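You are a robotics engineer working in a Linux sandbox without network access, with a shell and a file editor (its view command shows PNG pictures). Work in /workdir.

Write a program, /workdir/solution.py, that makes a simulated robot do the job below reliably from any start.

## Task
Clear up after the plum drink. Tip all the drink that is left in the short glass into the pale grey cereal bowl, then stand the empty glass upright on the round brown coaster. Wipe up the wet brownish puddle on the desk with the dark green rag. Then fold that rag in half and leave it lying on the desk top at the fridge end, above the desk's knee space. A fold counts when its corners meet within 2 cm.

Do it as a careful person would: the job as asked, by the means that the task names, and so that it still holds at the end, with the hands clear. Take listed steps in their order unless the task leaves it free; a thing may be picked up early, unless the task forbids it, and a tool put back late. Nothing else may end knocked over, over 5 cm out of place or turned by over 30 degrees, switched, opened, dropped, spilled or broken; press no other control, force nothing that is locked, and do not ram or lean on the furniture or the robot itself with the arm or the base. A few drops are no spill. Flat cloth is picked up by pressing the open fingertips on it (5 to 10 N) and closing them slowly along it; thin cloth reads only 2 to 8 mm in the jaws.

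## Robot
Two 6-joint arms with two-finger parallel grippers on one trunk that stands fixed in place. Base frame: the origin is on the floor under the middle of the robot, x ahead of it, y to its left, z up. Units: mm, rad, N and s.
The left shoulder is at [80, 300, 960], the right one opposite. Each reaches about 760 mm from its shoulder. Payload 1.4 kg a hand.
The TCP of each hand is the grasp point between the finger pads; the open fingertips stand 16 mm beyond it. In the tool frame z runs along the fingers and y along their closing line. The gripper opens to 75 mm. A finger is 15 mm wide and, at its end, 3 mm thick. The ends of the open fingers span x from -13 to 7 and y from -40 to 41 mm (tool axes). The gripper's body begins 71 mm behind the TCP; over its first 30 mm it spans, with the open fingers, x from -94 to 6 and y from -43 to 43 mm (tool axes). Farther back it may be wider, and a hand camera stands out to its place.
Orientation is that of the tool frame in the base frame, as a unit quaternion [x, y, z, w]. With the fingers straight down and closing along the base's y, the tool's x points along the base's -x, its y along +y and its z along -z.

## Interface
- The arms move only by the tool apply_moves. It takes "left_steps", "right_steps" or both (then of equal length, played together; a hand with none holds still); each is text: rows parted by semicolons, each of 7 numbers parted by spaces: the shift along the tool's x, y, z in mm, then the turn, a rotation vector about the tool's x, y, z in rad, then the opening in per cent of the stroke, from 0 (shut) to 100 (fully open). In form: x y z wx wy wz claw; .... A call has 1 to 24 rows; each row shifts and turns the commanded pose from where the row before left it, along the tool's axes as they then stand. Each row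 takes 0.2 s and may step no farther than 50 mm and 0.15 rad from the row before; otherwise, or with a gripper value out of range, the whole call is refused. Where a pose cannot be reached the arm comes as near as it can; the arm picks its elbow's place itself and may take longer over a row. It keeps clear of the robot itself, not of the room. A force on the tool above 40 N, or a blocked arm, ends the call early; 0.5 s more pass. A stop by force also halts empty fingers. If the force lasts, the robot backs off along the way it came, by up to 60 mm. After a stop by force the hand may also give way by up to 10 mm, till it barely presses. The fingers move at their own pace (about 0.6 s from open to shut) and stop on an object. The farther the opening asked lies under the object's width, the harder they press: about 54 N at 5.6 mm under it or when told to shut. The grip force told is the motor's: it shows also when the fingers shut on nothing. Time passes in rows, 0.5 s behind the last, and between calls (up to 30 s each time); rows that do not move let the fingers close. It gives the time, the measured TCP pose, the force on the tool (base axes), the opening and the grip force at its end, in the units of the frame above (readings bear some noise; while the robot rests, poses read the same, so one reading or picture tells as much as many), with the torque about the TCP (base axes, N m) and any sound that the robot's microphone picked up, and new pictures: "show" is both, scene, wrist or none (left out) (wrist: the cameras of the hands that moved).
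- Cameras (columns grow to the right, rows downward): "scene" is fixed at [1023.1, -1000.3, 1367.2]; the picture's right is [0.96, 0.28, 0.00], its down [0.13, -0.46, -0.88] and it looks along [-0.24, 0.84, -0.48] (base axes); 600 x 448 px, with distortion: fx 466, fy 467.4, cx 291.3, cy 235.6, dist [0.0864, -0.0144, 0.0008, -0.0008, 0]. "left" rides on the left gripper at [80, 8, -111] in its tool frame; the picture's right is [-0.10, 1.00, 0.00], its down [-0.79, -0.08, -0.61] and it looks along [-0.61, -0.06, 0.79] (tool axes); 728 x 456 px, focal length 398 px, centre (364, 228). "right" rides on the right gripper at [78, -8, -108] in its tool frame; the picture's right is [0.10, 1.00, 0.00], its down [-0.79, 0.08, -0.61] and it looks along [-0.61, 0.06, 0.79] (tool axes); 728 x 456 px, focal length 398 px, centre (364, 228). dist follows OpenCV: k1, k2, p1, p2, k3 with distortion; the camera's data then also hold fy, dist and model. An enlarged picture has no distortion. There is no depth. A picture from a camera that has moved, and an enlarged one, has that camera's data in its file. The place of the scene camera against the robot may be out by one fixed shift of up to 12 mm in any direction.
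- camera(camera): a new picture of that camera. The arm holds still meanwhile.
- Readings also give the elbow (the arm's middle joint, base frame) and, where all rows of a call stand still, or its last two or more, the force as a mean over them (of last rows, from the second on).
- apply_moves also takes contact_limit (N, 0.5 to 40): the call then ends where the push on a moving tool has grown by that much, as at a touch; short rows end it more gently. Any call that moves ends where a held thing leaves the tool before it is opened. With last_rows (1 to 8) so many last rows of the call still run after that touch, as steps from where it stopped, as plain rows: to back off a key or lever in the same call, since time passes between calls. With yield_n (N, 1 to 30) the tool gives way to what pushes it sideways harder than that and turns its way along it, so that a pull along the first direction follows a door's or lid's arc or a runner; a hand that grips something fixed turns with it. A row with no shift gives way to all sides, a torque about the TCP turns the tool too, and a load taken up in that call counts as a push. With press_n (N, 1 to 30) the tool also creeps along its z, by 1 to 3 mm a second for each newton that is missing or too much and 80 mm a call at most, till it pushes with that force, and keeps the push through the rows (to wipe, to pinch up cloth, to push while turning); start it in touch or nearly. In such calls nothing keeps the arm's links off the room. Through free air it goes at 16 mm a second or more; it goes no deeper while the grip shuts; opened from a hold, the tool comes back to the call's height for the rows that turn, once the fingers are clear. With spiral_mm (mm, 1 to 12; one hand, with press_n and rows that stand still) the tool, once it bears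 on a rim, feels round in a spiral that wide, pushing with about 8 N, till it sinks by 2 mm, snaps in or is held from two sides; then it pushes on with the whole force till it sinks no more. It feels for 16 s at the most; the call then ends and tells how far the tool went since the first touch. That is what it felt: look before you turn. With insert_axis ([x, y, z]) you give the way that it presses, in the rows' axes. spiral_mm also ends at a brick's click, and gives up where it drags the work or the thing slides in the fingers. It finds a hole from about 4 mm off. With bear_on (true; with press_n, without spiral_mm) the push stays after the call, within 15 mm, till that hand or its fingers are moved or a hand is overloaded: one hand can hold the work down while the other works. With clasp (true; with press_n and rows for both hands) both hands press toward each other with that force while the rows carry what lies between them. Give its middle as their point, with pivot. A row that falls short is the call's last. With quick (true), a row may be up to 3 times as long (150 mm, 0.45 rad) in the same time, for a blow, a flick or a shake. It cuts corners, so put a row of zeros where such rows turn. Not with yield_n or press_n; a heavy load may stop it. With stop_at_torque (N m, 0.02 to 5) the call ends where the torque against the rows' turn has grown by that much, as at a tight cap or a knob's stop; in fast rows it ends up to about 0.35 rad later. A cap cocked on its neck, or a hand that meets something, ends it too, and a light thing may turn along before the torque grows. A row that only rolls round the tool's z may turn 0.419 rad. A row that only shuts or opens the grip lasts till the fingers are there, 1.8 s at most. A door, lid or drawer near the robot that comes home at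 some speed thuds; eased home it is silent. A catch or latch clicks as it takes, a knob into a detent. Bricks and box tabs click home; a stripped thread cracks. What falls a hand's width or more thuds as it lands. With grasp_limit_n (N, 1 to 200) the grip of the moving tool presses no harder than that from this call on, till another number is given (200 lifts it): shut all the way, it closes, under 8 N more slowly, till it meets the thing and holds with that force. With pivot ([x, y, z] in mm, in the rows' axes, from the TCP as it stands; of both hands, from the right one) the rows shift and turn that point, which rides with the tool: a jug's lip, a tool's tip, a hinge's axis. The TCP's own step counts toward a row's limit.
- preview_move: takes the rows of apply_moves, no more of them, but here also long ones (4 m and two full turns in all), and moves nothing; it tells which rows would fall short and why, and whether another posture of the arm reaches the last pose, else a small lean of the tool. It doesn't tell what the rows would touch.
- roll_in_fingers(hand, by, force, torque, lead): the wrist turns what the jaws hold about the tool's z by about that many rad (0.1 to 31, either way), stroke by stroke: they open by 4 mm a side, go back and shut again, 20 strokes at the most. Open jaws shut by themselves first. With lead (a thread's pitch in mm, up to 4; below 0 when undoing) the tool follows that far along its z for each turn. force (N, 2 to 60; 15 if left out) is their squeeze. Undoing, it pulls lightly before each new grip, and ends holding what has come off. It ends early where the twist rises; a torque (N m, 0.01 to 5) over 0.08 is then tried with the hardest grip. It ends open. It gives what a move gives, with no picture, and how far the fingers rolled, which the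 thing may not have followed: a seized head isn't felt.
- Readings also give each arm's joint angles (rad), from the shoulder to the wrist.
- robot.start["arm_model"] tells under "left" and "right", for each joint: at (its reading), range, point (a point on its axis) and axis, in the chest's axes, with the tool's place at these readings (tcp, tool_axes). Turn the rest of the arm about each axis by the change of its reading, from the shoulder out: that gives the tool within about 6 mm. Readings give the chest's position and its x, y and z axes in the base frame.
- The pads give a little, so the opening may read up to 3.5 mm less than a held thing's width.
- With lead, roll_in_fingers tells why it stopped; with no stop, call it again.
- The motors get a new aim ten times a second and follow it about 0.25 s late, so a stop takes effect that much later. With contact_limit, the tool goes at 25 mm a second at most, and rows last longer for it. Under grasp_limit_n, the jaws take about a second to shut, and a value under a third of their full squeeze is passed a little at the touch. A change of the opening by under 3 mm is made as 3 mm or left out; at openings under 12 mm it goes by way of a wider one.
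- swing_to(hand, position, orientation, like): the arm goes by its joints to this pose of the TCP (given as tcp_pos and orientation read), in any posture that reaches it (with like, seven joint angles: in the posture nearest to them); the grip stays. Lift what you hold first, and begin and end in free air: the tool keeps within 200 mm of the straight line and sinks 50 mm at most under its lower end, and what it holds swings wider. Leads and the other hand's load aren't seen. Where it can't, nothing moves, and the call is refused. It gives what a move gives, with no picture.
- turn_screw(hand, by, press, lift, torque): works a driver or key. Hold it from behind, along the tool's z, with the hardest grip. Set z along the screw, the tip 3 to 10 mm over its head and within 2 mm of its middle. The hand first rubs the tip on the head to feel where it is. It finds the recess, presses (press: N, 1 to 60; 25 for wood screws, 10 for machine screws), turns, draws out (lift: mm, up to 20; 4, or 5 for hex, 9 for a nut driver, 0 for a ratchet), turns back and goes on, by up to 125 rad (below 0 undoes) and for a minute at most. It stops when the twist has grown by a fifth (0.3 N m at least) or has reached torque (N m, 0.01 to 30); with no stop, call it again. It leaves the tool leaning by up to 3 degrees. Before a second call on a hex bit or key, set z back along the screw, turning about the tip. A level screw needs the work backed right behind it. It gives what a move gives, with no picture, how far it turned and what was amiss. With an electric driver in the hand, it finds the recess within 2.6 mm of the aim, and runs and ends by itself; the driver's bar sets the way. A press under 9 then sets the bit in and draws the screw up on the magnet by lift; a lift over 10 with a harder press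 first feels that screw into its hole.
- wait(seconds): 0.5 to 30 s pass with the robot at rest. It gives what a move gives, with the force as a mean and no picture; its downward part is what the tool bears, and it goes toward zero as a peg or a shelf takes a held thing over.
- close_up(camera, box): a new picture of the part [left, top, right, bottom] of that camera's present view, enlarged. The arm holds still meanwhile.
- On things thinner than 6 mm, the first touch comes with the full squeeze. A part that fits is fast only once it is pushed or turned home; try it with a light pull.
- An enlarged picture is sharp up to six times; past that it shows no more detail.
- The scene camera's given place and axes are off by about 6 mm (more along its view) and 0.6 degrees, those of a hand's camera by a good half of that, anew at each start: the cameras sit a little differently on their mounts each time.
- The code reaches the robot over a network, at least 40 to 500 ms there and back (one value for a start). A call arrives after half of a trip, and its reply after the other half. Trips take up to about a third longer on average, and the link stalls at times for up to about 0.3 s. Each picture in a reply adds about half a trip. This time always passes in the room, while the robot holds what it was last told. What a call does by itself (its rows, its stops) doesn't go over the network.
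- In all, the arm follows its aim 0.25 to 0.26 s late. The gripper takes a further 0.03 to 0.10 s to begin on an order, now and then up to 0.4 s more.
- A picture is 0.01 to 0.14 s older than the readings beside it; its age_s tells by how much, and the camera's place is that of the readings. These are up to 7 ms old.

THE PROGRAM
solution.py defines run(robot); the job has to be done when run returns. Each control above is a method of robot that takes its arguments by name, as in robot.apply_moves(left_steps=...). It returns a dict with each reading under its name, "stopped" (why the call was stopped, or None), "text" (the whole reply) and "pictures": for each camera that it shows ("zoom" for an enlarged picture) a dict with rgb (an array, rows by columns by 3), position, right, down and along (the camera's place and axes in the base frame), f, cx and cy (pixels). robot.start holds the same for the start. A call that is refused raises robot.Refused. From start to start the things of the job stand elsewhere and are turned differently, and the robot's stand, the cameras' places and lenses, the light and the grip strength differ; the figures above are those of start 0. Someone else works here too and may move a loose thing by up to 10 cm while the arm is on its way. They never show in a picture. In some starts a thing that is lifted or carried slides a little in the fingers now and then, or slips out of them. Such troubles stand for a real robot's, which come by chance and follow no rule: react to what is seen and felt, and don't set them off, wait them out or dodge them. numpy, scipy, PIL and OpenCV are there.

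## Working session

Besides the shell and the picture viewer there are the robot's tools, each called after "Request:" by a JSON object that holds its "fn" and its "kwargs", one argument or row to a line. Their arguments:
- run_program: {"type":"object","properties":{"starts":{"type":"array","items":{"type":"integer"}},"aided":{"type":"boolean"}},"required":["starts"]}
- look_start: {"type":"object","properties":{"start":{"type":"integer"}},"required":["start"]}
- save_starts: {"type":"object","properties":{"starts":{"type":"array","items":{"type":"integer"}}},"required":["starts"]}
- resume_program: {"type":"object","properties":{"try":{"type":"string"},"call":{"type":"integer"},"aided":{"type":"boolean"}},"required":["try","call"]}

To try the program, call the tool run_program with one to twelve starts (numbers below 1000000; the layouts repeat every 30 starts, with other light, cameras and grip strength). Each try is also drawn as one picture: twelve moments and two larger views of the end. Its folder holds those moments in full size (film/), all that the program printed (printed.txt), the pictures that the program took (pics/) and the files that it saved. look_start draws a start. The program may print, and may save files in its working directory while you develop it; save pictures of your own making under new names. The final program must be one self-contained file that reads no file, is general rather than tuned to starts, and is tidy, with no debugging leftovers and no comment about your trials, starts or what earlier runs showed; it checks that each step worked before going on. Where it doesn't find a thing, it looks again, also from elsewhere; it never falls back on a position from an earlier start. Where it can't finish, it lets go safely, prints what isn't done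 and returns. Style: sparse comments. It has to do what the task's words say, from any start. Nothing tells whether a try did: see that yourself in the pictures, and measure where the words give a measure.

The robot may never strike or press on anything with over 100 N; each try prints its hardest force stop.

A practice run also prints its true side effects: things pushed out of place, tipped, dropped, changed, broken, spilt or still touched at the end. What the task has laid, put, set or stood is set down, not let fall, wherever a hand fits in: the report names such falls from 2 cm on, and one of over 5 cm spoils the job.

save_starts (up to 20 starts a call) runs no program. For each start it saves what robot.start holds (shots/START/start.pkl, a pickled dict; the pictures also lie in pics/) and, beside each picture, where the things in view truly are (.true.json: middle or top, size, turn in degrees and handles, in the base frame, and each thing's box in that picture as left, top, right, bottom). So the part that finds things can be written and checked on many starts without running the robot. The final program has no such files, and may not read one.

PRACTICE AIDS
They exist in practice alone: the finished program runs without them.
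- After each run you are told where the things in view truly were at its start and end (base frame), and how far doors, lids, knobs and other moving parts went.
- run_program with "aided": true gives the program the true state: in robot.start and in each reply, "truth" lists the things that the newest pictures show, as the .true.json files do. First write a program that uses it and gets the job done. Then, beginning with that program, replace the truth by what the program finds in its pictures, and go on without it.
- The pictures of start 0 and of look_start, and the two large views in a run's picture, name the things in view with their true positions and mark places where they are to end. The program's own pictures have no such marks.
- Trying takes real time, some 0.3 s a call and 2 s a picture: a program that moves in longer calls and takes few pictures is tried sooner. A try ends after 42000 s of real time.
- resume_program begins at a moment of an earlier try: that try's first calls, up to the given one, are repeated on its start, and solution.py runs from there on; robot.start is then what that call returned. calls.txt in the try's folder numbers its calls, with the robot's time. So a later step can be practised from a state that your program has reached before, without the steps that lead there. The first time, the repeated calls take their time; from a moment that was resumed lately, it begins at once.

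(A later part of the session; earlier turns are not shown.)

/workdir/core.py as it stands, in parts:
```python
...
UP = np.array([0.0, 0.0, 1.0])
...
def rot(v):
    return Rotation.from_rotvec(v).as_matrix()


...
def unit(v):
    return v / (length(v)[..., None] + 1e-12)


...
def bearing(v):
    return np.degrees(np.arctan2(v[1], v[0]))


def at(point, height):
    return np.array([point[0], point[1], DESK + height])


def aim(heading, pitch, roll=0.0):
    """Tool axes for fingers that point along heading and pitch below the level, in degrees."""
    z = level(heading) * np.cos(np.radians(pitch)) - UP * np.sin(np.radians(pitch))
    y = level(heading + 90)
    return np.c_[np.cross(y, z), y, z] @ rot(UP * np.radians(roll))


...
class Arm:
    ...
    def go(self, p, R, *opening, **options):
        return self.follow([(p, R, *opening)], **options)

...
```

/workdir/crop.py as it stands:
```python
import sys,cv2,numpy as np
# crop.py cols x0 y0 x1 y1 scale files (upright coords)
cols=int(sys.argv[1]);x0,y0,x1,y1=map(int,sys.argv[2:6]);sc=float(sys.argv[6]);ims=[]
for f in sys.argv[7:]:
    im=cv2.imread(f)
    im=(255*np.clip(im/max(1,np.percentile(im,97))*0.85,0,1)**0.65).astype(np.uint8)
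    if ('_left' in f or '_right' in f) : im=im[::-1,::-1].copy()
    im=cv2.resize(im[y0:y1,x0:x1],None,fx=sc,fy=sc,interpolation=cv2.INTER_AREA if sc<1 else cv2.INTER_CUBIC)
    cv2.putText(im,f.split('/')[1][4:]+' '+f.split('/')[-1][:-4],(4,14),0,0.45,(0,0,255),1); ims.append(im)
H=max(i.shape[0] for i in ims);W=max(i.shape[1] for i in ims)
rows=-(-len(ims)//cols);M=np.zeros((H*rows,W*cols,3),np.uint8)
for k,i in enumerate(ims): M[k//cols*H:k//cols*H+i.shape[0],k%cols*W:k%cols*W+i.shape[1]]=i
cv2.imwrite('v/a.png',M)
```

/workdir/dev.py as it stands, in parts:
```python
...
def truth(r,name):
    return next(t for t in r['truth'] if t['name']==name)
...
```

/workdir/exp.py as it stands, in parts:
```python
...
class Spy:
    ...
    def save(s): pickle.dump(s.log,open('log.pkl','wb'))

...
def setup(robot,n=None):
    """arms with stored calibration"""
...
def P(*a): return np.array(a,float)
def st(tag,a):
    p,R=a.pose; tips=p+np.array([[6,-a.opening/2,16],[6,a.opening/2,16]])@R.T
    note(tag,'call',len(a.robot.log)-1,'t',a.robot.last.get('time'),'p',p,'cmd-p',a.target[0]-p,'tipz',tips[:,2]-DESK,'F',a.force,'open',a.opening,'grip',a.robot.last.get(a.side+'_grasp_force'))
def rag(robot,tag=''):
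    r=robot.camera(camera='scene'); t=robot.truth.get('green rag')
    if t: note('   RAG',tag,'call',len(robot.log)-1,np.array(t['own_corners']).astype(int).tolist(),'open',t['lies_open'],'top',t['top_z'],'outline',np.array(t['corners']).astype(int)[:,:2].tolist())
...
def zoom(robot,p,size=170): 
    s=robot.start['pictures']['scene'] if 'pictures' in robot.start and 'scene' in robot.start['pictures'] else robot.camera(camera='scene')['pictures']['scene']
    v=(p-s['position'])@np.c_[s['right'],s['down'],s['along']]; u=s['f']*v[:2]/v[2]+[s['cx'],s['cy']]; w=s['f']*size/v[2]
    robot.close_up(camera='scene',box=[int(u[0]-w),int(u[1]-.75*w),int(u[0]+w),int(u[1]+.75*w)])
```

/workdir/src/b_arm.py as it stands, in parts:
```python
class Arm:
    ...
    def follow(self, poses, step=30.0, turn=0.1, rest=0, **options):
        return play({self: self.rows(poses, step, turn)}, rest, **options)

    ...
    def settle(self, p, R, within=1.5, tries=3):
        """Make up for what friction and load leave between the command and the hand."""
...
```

Request:
{"fn": "run_program", "kwargs": {
  "starts": [1,25,38,5],
  "aided": true
}}

```text
start 1: the program ran to its end; ended at 18 s after 17 calls; force stops 0; side effects: rag is still touched; rag was laid on the spill, not wiped over it; picture: runs/013_start1/film.png
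truly, at the start (base frame, mm): short glass middle [720.0, -245.0, 816.0], turned -60.0 degrees; cereal bowl middle [753.0, -79.0, 814.0], turned 91.0 degrees; coaster middle [552.0, -328.0, 783.0], turned -77.0 degrees; green rag middle [553.0, 209.0, 787.0], its own corners [[446.0, 281.0, 783.0], [449.0, 266.0, 790.0], [626.0, 300.0, 790.0], [625.0, 303.0, 783.0]], 53% lying open; desk top fridge end top [790.0, -90.0, 780.0], turned -90.0 degrees; wide desk drawer middle [652.0, -76.0, 670.0], slid to 0.0 (shut 0.0, open 340.0)
truly, at the end (base frame, mm): short glass middle [720.0, -245.0, 816.0], turned -60.0 degrees; cereal bowl middle [753.0, -79.0, 814.0], turned 91.0 degrees; coaster middle [552.0, -328.0, 783.0], turned -77.0 degrees; green rag middle [549.0, 211.0, 789.0], its own corners [[447.0, 287.0, 783.0], [455.0, 254.0, 811.0], [613.0, 301.0, 797.0], [624.0, 303.0, 784.0]], 53% lying open; desk top fridge end top [790.0, -90.0, 780.0], turned -90.0 degrees; wide desk drawer middle [652.0, -76.0, 670.0], slid to 0.0 (shut 0.0, open 340.0)
truly, parts that move: wide desk drawer slides from 0 (shut) to 340 (open) mm: 0 at the start, 0 to 0 on the way, 0 at the end; chair seat turns from 0 (shut) to 360 (open) degrees: 0 at the start, 0 to 0 on the way, 0 at the end

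start 25: the program ran to its end; ended at 20 s after 16 calls; force stops 0; side effects: rag is still touched; rag was laid on the spill, not wiped over it; picture: runs/013_start25/film.png
truly, at the start (base frame, mm): short glass middle [788.0, -341.0, 816.0], turned -50.0 degrees; cereal bowl middle [682.0, -147.0, 814.0], turned -125.0 degrees; coaster middle [549.0, -369.0, 783.0], turned -68.0 degrees; green rag middle [553.0, 209.0, 787.0], its own corners [[446.0, 281.0, 783.0], [449.0, 266.0, 790.0], [626.0, 300.0, 790.0], [625.0, 303.0, 783.0]], 53% lying open; desk top fridge end top [790.0, -90.0, 780.0], turned -90.0 degrees; wide desk drawer middle [652.0, -76.0, 670.0], slid to 0.0 (shut 0.0, open 340.0)
truly, at the end (base frame, mm): short glass middle [788.0, -341.0, 816.0], turned -50.0 degrees; cereal bowl middle [682.0, -147.0, 814.0], turned -125.0 degrees; coaster middle [549.0, -369.0, 783.0], turned -68.0 degrees; green rag middle [550.0, 211.0, 788.0], its own corners [[447.0, 287.0, 783.0], [455.0, 252.0, 811.0], [616.0, 301.0, 791.0], [625.0, 303.0, 784.0]], 53% lying open; desk top fridge end top [790.0, -90.0, 780.0], turned -90.0 degrees; wide desk drawer middle [652.0, -76.0, 670.0], slid to 0.0 (shut 0.0, open 340.0)
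truly, parts that move: wide desk drawer slides from 0 (shut) to 340 (open) mm: 0 at the start, 0 to 0 on the way, 0 at the end; chair seat turns from 0 (shut) to 360 (open) degrees: 0 at the start, 0 to 0 on the way, 0 at the end

start 38: the program ran to its end; ended at 21 s after 18 calls; force stops 0; side effects: rag is still touched; rag was laid on the spill, not wiped over it; picture: runs/013_start38/film.png
truly, at the start (base frame, mm): short glass middle [806.0, -302.0, 816.0], turned 132.0 degrees; cereal bowl middle [800.0, -113.0, 814.0], turned 151.0 degrees; coaster middle [560.0, -284.0, 783.0], turned 13.0 degrees; green rag middle [553.0, 209.0, 787.0], its own corners [[446.0, 281.0, 783.0], [449.0, 266.0, 790.0], [626.0, 300.0, 790.0], [625.0, 303.0, 783.0]], 53% lying open; wide desk drawer middle [652.0, -76.0, 670.0], slid to 0.0 (shut 0.0, open 340.0)
truly, at the end (base frame, mm): short glass middle [806.0, -302.0, 816.0], turned 132.0 degrees; cereal bowl middle [800.0, -113.0, 814.0], turned 151.0 degrees; coaster middle [560.0, -284.0, 783.0], turned 13.0 degrees; green rag middle [549.0, 208.0, 788.0], its own corners [[442.0, 277.0, 783.0], [457.0, 258.0, 805.0], [613.0, 302.0, 790.0], [620.0, 304.0, 783.0]], 53% lying open; wide desk drawer middle [652.0, -76.0, 670.0], slid to 0.0 (shut 0.0, open 340.0)
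truly, parts that move: wide desk drawer slides from 0 (shut) to 340 (open) mm: 0 at the start, 0 to 0 on the way, 0 at the end

start 5: the program ran to its end; ended at 16 s after 17 calls; force stops 0; side effects: rag is still touched; rag was laid on the spill, not wiped over it; picture: runs/013_start5/film.png
truly, at the start (base frame, mm): short glass middle [751.0, -376.0, 816.0], turned 174.0 degrees; cereal bowl middle [723.0, -160.0, 814.0], turned -1.0 degrees; coaster middle [513.0, -287.0, 783.0], turned 13.0 degrees; green rag middle [553.0, 159.0, 787.0], its own corners [[446.0, 231.0, 783.0], [449.0, 216.0, 790.0], [626.0, 250.0, 790.0], [625.0, 253.0, 783.0]], 53% lying open; desk top fridge end top [790.0, -140.0, 780.0], turned -90.0 degrees; wide desk drawer middle [652.0, -126.0, 670.0], slid to 0.0 (shut 0.0, open 340.0)
truly, at the end (base frame, mm): short glass middle [751.0, -376.0, 816.0], turned 174.0 degrees; cereal bowl middle [723.0, -160.0, 814.0], turned -1.0 degrees; coaster middle [513.0, -287.0, 783.0], turned 13.0 degrees; green rag middle [550.0, 159.0, 790.0], its own corners [[452.0, 232.0, 783.0], [453.0, 217.0, 790.0], [607.0, 250.0, 791.0], [609.0, 253.0, 783.0]], 49% lying open; desk top fridge end top [790.0, -140.0, 780.0], turned -90.0 degrees; wide desk drawer middle [652.0, -126.0, 670.0], slid to 0.0 (shut 0.0, open 340.0)
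truly, parts that move: wide desk drawer slides from 0 (shut) to 340 (open) mm: 0 at the start, 0 to 0 on the way, 0 at the end; chair seat turns from 0 (shut) to 360 (open) degrees: 0 at the start, 0 to 0 on the way, 0 at the end
```

```bash
cd /workdir && for s in 1 25 38 5; do echo == $s; grep -v above runs/013_start$s/notes.txt | cut -c1-130; done;  python3 crop.py 6 250 180 480 400 1.3 $(for s in 1 25 38 5; do ls runs/013_start$s/pics/*_left.png | tail -6; done)
```

```text
== 1
pressed call 4 t 7.1 p [467.4 263.6 807.4] cmd-p [-2.8  0.5 -3.4] tipz [10.4 10.4] F [-0.2  0.9  4.3] open 29.9 grip 0.0
closing call 6 t 8.8 p [467.9 261.8 807. ] cmd-p [-2.7 -1.1 -3.1] tipz [10.   9.9] F [-2.7  1.3  4.8] open 22.1 grip 0.0
closing call 8 t 10.4 p [468.5 259.9 807.1] cmd-p [-2.7 -2.4 -3.2] tipz [10. 10.] F [-3.9  1.7  3.3] open 15.9 grip 0.0
closing call 10 t 12.2 p [469.7 256.9 806.9] cmd-p [-3.2 -2.7 -3. ] tipz [9.8 9.9] F [-4.6  1.2  3. ] open 9.4 grip 2.8
shut call 12 t 14.4 p [471.1 255.5 807.3] cmd-p [-4.6 -1.2 -3.3] tipz [10.2 10.2] F [-2.1  2.4  3.5] open 3.9 grip 54.8
   RAG  call 14 [[452, 286, 783], [462, 259, 790], [623, 300, 791], [625, 303, 784]] open 0.52 top 799.0 outline [[655, 139], [625
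up call 15 t 16.7 p [464.4 251.  830.3] cmd-p [ 4.  -2.1 11.7] tipz [33.2 33.2] F [-1.6  0.1 -2.2] open 3.9 grip 55.3
   RAG  call 17 [[447, 287, 783], [455, 254, 811], [613, 301, 797], [624, 303, 784]] open 0.53 top 819.0 outline [[654, 141], [624
== 25
pressed call 3 t 6.4 p [467.  262.7 808.4] cmd-p [-2.   0.2 -3.4] tipz [10.4 12.3] F [-0.6  0.5  4.2] open 29.8 grip 0.1
closing call 5 t 8.6 p [467.3 261.4 808.1] cmd-p [-1.7 -2.2 -3.2] tipz [10.2 12. ] F [-4.   2.   4.3] open 22.8 grip 0.1
closing call 7 t 11.0 p [468.8 258.4 808.7] cmd-p [-2.6 -3.  -3.8] tipz [10.7 12.8] F [-4.1  1.5  3.2] open 16.8 grip 0.0
closing call 9 t 13.1 p [469.4 256.5 808.3] cmd-p [-2.6 -4.7 -3.7] tipz [10.6 12.2] F [-4.6  2.3  3.5] open 10.2 grip 0.8
shut call 11 t 16.0 p [471.3 255.3 808.8] cmd-p [-4.4 -3.4 -4.2] tipz [11.6 12.2] F [-2.4  1.1  3.7] open 4.0 grip 58.0
   RAG  call 13 [[449, 285, 783], [463, 259, 791], [625, 300, 790], [625, 303, 783]] open 0.52 top 798.0 outline [[655, 139], [625
up call 14 t 18.9 p [465.4 249.6 829.5] cmd-p [ 3.2 -3.1 13.1] tipz [32.3 33. ] F [ 1.4  0.3 -3. ] open 4.0 grip 57.7
   RAG  call 16 [[447, 287, 783], [455, 252, 810], [616, 301, 791], [625, 303, 784]] open 0.53 top 817.0 outline [[654, 140], [625
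== 38
pressed call 5 t 7.6 p [467.9 264.6 810.3] cmd-p [-3.2  0.2 -4.6] tipz [13.6 12.8] F [0.5 0.  2.9] open 30.0 grip 0.0
closing call 7 t 9.2 p [467.4 262.8 809.3] cmd-p [-2.2 -1.2 -3.7] tipz [12.5 11.8] F [-2.1  1.1  1.2] open 23.3 grip 0.0
closing call 9 t 10.7 p [467.8 260.9 808.7] cmd-p [-2.  -2.4 -3.1] tipz [11.9 11.4] F [-0.9  0.9  0.9] open 16.6 grip 0.5
closing call 11 t 12.3 p [469.  258.4 808.8] cmd-p [-2.7 -3.1 -3.1] tipz [12.  11.5] F [-4.6 -0.1  2.4] open 9.6 grip 0.5
shut call 13 t 18.8 p [471.  257.9 808.9] cmd-p [-4.6 -2.5 -3.2] tipz [11.9 11.8] F [-0.6  1.2  0.4] open 3.4 grip 22.7
   RAG  call 15 [[450, 280, 783], [460, 268, 790], [623, 300, 790], [623, 303, 783]] open 0.53 top 793.0 outline [[658, 141], [623
up call 16 t 20.8 p [467.1 250.8 833.9] cmd-p [ 0.4 -1.3  7.9] tipz [36.9 36.8] F [ 0.4  0.9 -2.6] open 3.4 grip 23.0
   RAG  call 18 [[442, 277, 783], [457, 258, 805], [613, 302, 790], [620, 304, 783]] open 0.53 top 817.0 outline [[657, 143], [620
== 5
pressed call 4 t 6.8 p [530.9 225.6 808.3] cmd-p [-2.5  0.5 -4.2] tipz [11.3 11.2] F [0.  0.2 3.1] open 30.0 grip 0.1
closing call 6 t 8.2 p [531.9 223.5 807.7] cmd-p [-2.7 -0.8 -3.6] tipz [10.6 10.6] F [-5.   1.7  2.9] open 22.2 grip 0.0
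closing call 8 t 10.2 p [533.4 221.  808. ] cmd-p [-3.6 -1.6 -4. ] tipz [11.  10.9] F [-2.5  1.4  2.5] open 15.0 grip 1.6
closing call 10 t 11.6 p [533.9 219.7 807.6] cmd-p [-3.3 -3.6 -3.5] tipz [10.5 10.5] F [-5.   2.5  3.1] open 10.7 grip 7.5
shut call 12 t 13.4 p [534.4 219.5 807.6] cmd-p [-3.8 -3.4 -3.5] tipz [10.5 10.5] F [-0.1  1.1  3.2] open 7.0 grip 34.3
   RAG  call 14 [[455, 238, 783], [456, 223, 790], [621, 251, 790], [622, 254, 784]] open 0.51 top 800.0 outline [[656, 91], [622,
up call 15 t 15.2 p [528.2 214.  828.4] cmd-p [ 4.2 -2.5 13.7] tipz [31.3 31.4] F [-0.1  0.1 -2.1] open 7.0 grip 34.0
   RAG  call 17 [[452, 232, 783], [453, 217, 790], [607, 250, 791], [609, 253, 783]] open 0.49 top 819.0 outline [[657, 95], [609,
```

View /workdir/v/a.png

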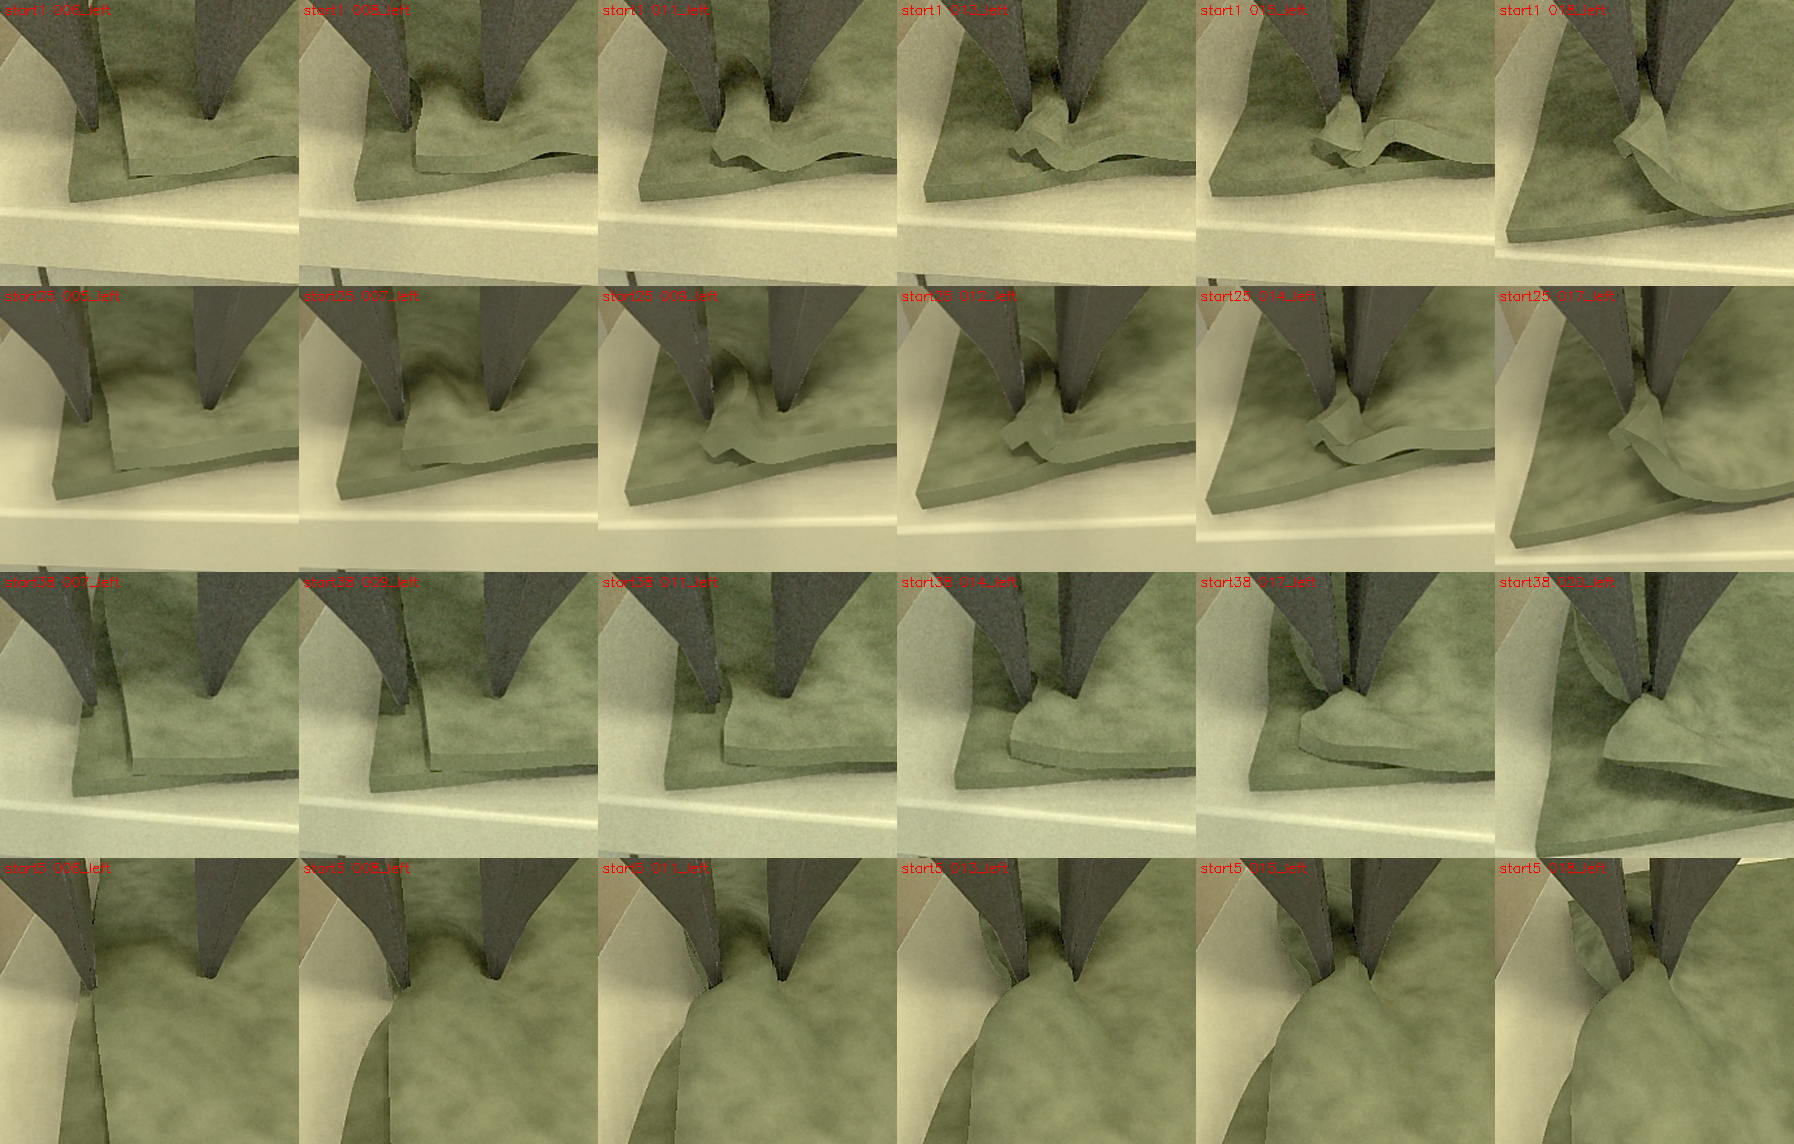

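```bash
cd /workdir && cat > solution.py <<'E'
import sys; sys.path.insert(0,'/workdir')
from exp import *
def run(robot):
    robot,r,l=setup(robot)
    try: main(robot,r,l)
    finally: robot.save()
def main(robot,r,l):
    C=np.array(robot.truth['green rag']['own_corners'])
    key=tuple(robot.truth['short glass']['centre'][:2])
    # waypoints: along edge, across, height
    al,path={(720,-245):(90,[(0,20,50),(0,80,55),(0,160,50),(0,240,40),(0,300,20)]),
             (788,-341):(90,[(0,20,60),(0,70,115),(0,150,140),(0,230,115),(0,300,20)]),
             (806,-302):(15,[(30,30,45),(90,100,45),(100,180,45),(60,255,35),(0,300,20)]),
             (751,-376):(160,[(-30,30,45),(-90,100,45),(-100,180,45),(-60,255,35),(0,300,20)])}[key]
    op,inb,drop,depth=30,20,-1.5,1.5
    e=unit(C[2]-C[1])*P(1,1,0); n=np.cross(UP,e); inner=at(C[1]+al*e-n*inb,0); pit=62
    def pose(o,z,shift=0):
        R=rot(-e*drop/max(o,14))@aim(bearing(e),pit)
        return inner+UP*z+shift-R@P(6,-o/2,16),R,o
    l.follow([pose(op,90),pose(op,40)],rest=2); l.settle(*pose(op,20)[:2]); st('above',l)
    l.go(*pose(op,10-depth),step=4,rest=2); st('pressed',l)
    l.go(*pose(10,10-depth),step=2,rest=1)
    l.follow([pose(10,10-depth)[:2]+(0,)],rest=3); st('shut',l); rag(robot)
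    def way(u,v,h):
        R=aim(bearing(e)-v*0.1,pit-v*0.04); return inner+e*u-n*v+UP*h-R@P(6,0,16),R
    for k,w in enumerate(path+path[-2::-1]+[(0,0,12)]):
        l.go(*way(*w),step=12); st(str(w),l); rag(robot)
        if k in(1,2,4,6,7): zoom(robot,at(inner-n*130+e*(90-al),40),220)
    l.go(*pose(op,12),step=3); l.go(*pose(op,80)); rag(robot); zoom(robot,at(inner-n*130+e*(90-al),40),220)
E
```

```text
(no output)
```

Request:
{"fn": "run_program", "kwargs": {
  "starts": [1,25,38,5],
  "aided": true
}}

```text
start 1: the program ran to its end; ended at 41 s after 37 calls; force stops 0; side effects: none; picture: runs/014_start1/film.png
truly, at the start (base frame, mm): short glass middle [720.0, -245.0, 816.0], turned -60.0 degrees; cereal bowl middle [753.0, -79.0, 814.0], turned 91.0 degrees; coaster middle [552.0, -328.0, 783.0], turned -77.0 degrees; green rag middle [553.0, 209.0, 787.0], its own corners [[446.0, 281.0, 783.0], [449.0, 266.0, 790.0], [626.0, 300.0, 790.0], [625.0, 303.0, 783.0]], 53% lying open; desk top fridge end top [790.0, -90.0, 780.0], turned -90.0 degrees; wide desk drawer middle [652.0, -76.0, 670.0], slid to 0.0 (shut 0.0, open 340.0)
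truly, at the end (base frame, mm): short glass middle [720.0, -245.0, 816.0], turned -60.0 degrees; cereal bowl middle [753.0, -79.0, 814.0], turned 91.0 degrees; coaster middle [552.0, -328.0, 783.0], turned -77.0 degrees; green rag middle [563.0, 218.0, 791.0], its own corners [[517.0, 116.0, 791.0], [515.0, 112.0, 785.0], [672.0, 183.0, 784.0], [668.0, 199.0, 792.0]], 42% lying open; desk top fridge end top [790.0, -90.0, 780.0], turned -90.0 degrees; wide desk drawer middle [652.0, -76.0, 670.0], slid to 0.0 (shut 0.0, open 340.0)
truly, parts that move: wide desk drawer slides from 0 (shut) to 340 (open) mm: 0 at the start, 0 to 0 on the way, 0 at the end; chair seat turns from 0 (shut) to 360 (open) degrees: 0 at the start, 0 to 0 on the way, 0 at the end

start 25: the program ran to its end; ended at 48 s after 35 calls; force stops 0; side effects: none; picture: runs/014_start25/film.png
truly, at the start (base frame, mm): short glass middle [788.0, -341.0, 816.0], turned -50.0 degrees; cereal bowl middle [682.0, -147.0, 814.0], turned -125.0 degrees; coaster middle [549.0, -369.0, 783.0], turned -68.0 degrees; green rag middle [553.0, 209.0, 787.0], its own corners [[446.0, 281.0, 783.0], [449.0, 266.0, 790.0], [626.0, 300.0, 790.0], [625.0, 303.0, 783.0]], 53% lying open; desk top fridge end top [790.0, -90.0, 780.0], turned -90.0 degrees; wide desk drawer middle [652.0, -76.0, 670.0], slid to 0.0 (shut 0.0, open 340.0)
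truly, at the end (base frame, mm): short glass middle [788.0, -341.0, 816.0], turned -50.0 degrees; cereal bowl middle [682.0, -147.0, 814.0], turned -125.0 degrees; coaster middle [549.0, -369.0, 783.0], turned -68.0 degrees; green rag middle [557.0, 193.0, 791.0], its own corners [[529.0, 238.0, 783.0], [491.0, 244.0, 783.0], [569.0, 250.0, 783.0], [560.0, 208.0, 783.0]], 44% lying open; desk top fridge end top [790.0, -90.0, 780.0], turned -90.0 degrees; wide desk drawer middle [652.0, -76.0, 670.0], slid to 0.0 (shut 0.0, open 340.0)
truly, parts that move: wide desk drawer slides from 0 (shut) to 340 (open) mm: 0 at the start, 0 to 0 on the way, 0 at the end; chair seat turns from 0 (shut) to 360 (open) degrees: 0 at the start, 0 to 0 on the way, 0 at the end

start 38: the program ran to its end; ended at 43 s after 37 calls; force stops 0; side effects: none; picture: runs/014_start38/film.png
truly, at the start (base frame, mm): short glass middle [806.0, -302.0, 816.0], turned 132.0 degrees; cereal bowl middle [800.0, -113.0, 814.0], turned 151.0 degrees; coaster middle [560.0, -284.0, 783.0], turned 13.0 degrees; green rag middle [553.0, 209.0, 787.0], its own corners [[446.0, 281.0, 783.0], [449.0, 266.0, 790.0], [626.0, 300.0, 790.0], [625.0, 303.0, 783.0]], 53% lying open; wide desk drawer middle [652.0, -76.0, 670.0], slid to 0.0 (shut 0.0, open 340.0)
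truly, at the end (base frame, mm): short glass middle [806.0, -302.0, 816.0], turned 132.0 degrees; cereal bowl middle [800.0, -113.0, 814.0], turned 151.0 degrees; coaster middle [560.0, -284.0, 783.0], turned 13.0 degrees; green rag middle [518.0, 235.0, 791.0], its own corners [[441.0, 344.0, 748.0], [468.0, 254.0, 790.0], [630.0, 210.0, 803.0], [614.0, 325.0, 783.0]], 53% lying open; wide desk drawer middle [652.0, -76.0, 670.0], slid to 0.0 (shut 0.0, open 340.0)
truly, parts that move: wide desk drawer slides from 0 (shut) to 340 (open) mm: 0 at the start, 0 to 0 on the way, 0 at the end; chair seat turns from 0 (shut) to 360 (open) degrees: 0 at the start, 0 to 0 on the way, 0 at the end

start 5: the program ran to its end; ended at 36 s after 37 calls; force stops 0; side effects: none; picture: runs/014_start5/film.png
truly, at the start (base frame, mm): short glass middle [751.0, -376.0, 816.0], turned 174.0 degrees; cereal bowl middle [723.0, -160.0, 814.0], turned -1.0 degrees; coaster middle [513.0, -287.0, 783.0], turned 13.0 degrees; green rag middle [553.0, 159.0, 787.0], its own corners [[446.0, 231.0, 783.0], [449.0, 216.0, 790.0], [626.0, 250.0, 790.0], [625.0, 253.0, 783.0]], 53% lying open; desk top fridge end top [790.0, -140.0, 780.0], turned -90.0 degrees; wide desk drawer middle [652.0, -126.0, 670.0], slid to 0.0 (shut 0.0, open 340.0)
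truly, at the end (base frame, mm): short glass middle [751.0, -376.0, 816.0], turned 174.0 degrees; cereal bowl middle [723.0, -160.0, 814.0], turned -1.0 degrees; coaster middle [513.0, -287.0, 783.0], turned 13.0 degrees; green rag middle [591.0, 213.0, 784.0], its own corners [[495.0, 277.0, 725.0], [484.0, 137.0, 796.0], [615.0, 225.0, 790.0], [673.0, 279.0, 716.0]], 43% lying open; desk top fridge end top [790.0, -140.0, 780.0], turned -90.0 degrees; wide desk drawer middle [652.0, -126.0, 670.0], slid to 0.0 (shut 0.0, open 340.0)
truly, parts that move: wide desk drawer slides from 0 (shut) to 340 (open) mm: 0 at the start, 0 to 0 on the way, 0 at the end; chair seat turns from 0 (shut) to 360 (open) degrees: 0 at the start, 0 to 0 on the way, 0 at the end
```

```bash
cd /workdir && for s in 1 25 38 5; do echo == $s; grep -E "shut|RAG|STOP|REACH" runs/014_start$s/notes.txt | sed 's/outline.*//; s/cmd-p.*tipz//'; done;  python3 crop.py 6 60 60 560 400 0.62 $(for s in 1 25 38 5; do ls runs/014_start$s/pics/*_zoom.png | tail -6; done)
```

```text
== 1
shut call 7 t 12.1 p [540.3 268.  810.4]  [13.3 13.8] F [-3.   1.5  2.4] open 5.2 grip 55.1
   RAG  call 8 [[457, 288, 783], [459, 274, 790], [623, 301, 790], [622, 304, 783]] open 0.5 top 798.0 
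   RAG  call 10 [[465, 279, 783], [464, 263, 792], [611, 292, 811], [610, 296, 799]] open 0.47 top 820.0 
   RAG  call 12 [[496, 219, 783], [485, 219, 812], [642, 201, 830], [640, 209, 827]] open 0.3 top 838.0 
   RAG  call 15 [[501, 158, 813], [491, 138, 821], [657, 116, 828], [656, 124, 827]] open 0.24 top 833.0 
   RAG  call 18 [[522, 87, 814], [511, 66, 823], [674, 26, 820], [674, 34, 822]] open 0.25 top 825.0 
   RAG  call 20 [[539, 26, 809], [528, 4, 817], [690, -36, 811], [688, -24, 816]] open 0.32 top 817.0 
   RAG  call 23 [[517, 41, 809], [506, 19, 805], [668, -9, 817], [669, 3, 817]] open 0.27 top 818.0 
   RAG  call 25 [[503, 96, 809], [493, 77, 803], [656, 81, 815], [656, 88, 808]] open 0.25 top 823.0 
   RAG  call 28 [[492, 151, 810], [487, 137, 806], [644, 164, 821], [641, 158, 803]] open 0.21 top 829.0 
   RAG  call 31 [[485, 201, 811], [480, 188, 808], [635, 229, 820], [634, 216, 803]] open 0.2 top 828.0 
   RAG  call 33 [[487, 211, 812], [482, 200, 814], [635, 242, 822], [635, 226, 805]] open 0.19 top 837.0 
   RAG  call 36 [[517, 116, 791], [515, 112, 785], [672, 183, 784], [668, 199, 792]] open 0.42 top 810.0 
== 25
shut call 5 t 10.3 p [542.2 268.7 809.4]  [12.2 13. ] F [-4.9  1.4  1.9] open 6.8 grip 35.2
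   RAG  call 6 [[457, 289, 783], [459, 274, 790], [622, 302, 791], [622, 305, 784]] open 0.5 top 799.0 
   RAG  call 8 [[470, 282, 783], [459, 264, 811], [598, 289, 794], [600, 291, 783]] open 0.46 top 828.0 
   RAG  call 10 [[549, 227, 814], [526, 231, 828], [581, 236, 842], [576, 228, 824]] open 0.29 top 887.0 
   RAG  call 13 [[565, 149, 844], [539, 152, 857], [603, 156, 875], [598, 150, 847]] open 0.16 top 921.0 
   RAG  call 16 [[572, 84, 820], [551, 82, 833], [622, 83, 858], [608, 78, 825]] open 0.24 top 897.0 
   RAG  call 18 [[555, 44, 798], [534, 17, 815], [683, -9, 817], [674, 13, 818]] open 0.39 top 818.0 
   RAG  call 21 [[573, 69, 804], [554, 71, 817], [623, 64, 839], [615, 58, 805]] open 0.24 top 883.0 
   RAG  call 23 [[565, 152, 838], [546, 150, 850], [577, 142, 862], [580, 128, 828]] open 0.21 top 911.0 
   RAG  call 26 [[542, 224, 813], [526, 218, 824], [559, 214, 831], [562, 194, 802]] open 0.3 top 885.0 
   RAG  call 29 [[533, 235, 783], [498, 242, 783], [568, 243, 783], [563, 201, 783]] open 0.39 top 841.0 
   RAG  call 31 [[533, 235, 782], [494, 243, 783], [568, 245, 782], [561, 204, 783]] open 0.43 top 807.0 
   RAG  call 34 [[529, 238, 783], [491, 244, 783], [569, 250, 783], [560, 208, 783]] open 0.44 top 806.0 
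== 38
shut call 7 t 16.1 p [466.4 252.9 808.3]  [11.3 11.7] F [-3.7  0.3  0.7] open 3.8 grip 20.6
   RAG  call 8 [[449, 283, 783], [456, 262, 794], [625, 300, 790], [625, 303, 783]] open 0.53 top 798.0 
   RAG  call 10 [[447, 283, 783], [490, 237, 827], [625, 300, 790], [625, 303, 783]] open 0.53 top 833.0 
   RAG  call 12 [[447, 283, 783], [563, 182, 826], [626, 299, 794], [625, 303, 784]] open 0.52 top 831.0 
   RAG  call 15 [[447, 283, 783], [592, 105, 825], [694, 205, 783], [625, 303, 784]] open 0.68 top 830.0 
   RAG  call 18 [[446, 279, 783], [565, 27, 813], [717, 68, 784], [624, 303, 784]] open 0.88 top 819.0 
   RAG  call 20 [[443, 259, 783], [520, -22, 790], [687, -29, 784], [618, 295, 784]] open 0.99 top 796.0 
   RAG  call 23 [[443, 259, 783], [564, 22, 813], [688, -29, 784], [618, 295, 784]] open 0.93 top 820.0 
   RAG  call 25 [[443, 259, 783], [587, 100, 815], [689, -28, 788], [618, 295, 784]] open 0.83 top 819.0 
   RAG  call 28 [[442, 265, 783], [558, 173, 812], [710, 88, 790], [617, 302, 784]] open 0.67 top 818.0 
   RAG  call 31 [[440, 329, 783], [489, 227, 817], [658, 201, 801], [619, 319, 784]] open 0.56 top 823.0 
   RAG  call 33 [[438, 348, 758], [461, 250, 793], [625, 226, 801], [614, 323, 784]] open 0.53 top 820.0 
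   RAG  call 36 [[441, 344, 748], [468, 254, 790], [630, 210, 804], [614, 325, 783]] open 0.53 top 823.0 
== 5
shut call 7 t 11.7 p [609.8 230.3 809.7]  [12.7 13.1] F [-6.8  2.8  2.2] open 3.6 grip 36.5
   RAG  call 8 [[447, 231, 783], [454, 218, 790], [627, 233, 789], [626, 250, 784]] open 0.53 top 797.0 
   RAG  call 10 [[447, 231, 783], [453, 217, 790], [601, 193, 808], [623, 249, 784]] open 0.52 top 821.0 
   RAG  call 12 [[447, 231, 783], [454, 217, 794], [555, 113, 809], [624, 250, 784]] open 0.52 top 820.0 
   RAG  call 15 [[447, 231, 783], [427, 118, 778], [565, 28, 818], [624, 250, 784]] open 0.65 top 825.0 
   RAG  call 18 [[447, 231, 783], [449, -11, 786], [619, -38, 808], [624, 251, 784]] open 0.84 top 818.0 
  REACH 19 left h row 2 (row 2: the arm is stretched; short by 8.0 mm and 0.017 rad)
   RAG  call 20 [[447, 231, 783], [451, -16, 784], [618, -38, 789], [624, 251, 784]] open 0.85 top 819.0 
   RAG  call 23 [[447, 231, 783], [451, -16, 784], [612, -35, 788], [624, 251, 784]] open 0.85 top 817.0 
   RAG  call 25 [[447, 231, 783], [450, -18, 784], [556, 26, 800], [624, 251, 784]] open 0.75 top 810.0 
   RAG  call 28 [[453, 253, 783], [442, 30, 786], [552, 105, 803], [632, 260, 784]] open 0.66 top 812.0 
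   RAG  call 31 [[472, 286, 754], [462, 99, 796], [597, 187, 813], [651, 286, 743]] open 0.54 top 823.0 
   RAG  call 33 [[490, 281, 729], [483, 138, 797], [625, 220, 788], [668, 282, 718]] open 0.42 top 824.0 
   RAG  call 36 [[495, 277, 725], [484, 137, 796], [615, 225, 790], [673, 278, 716]] open 0.43 top 820.0 
```

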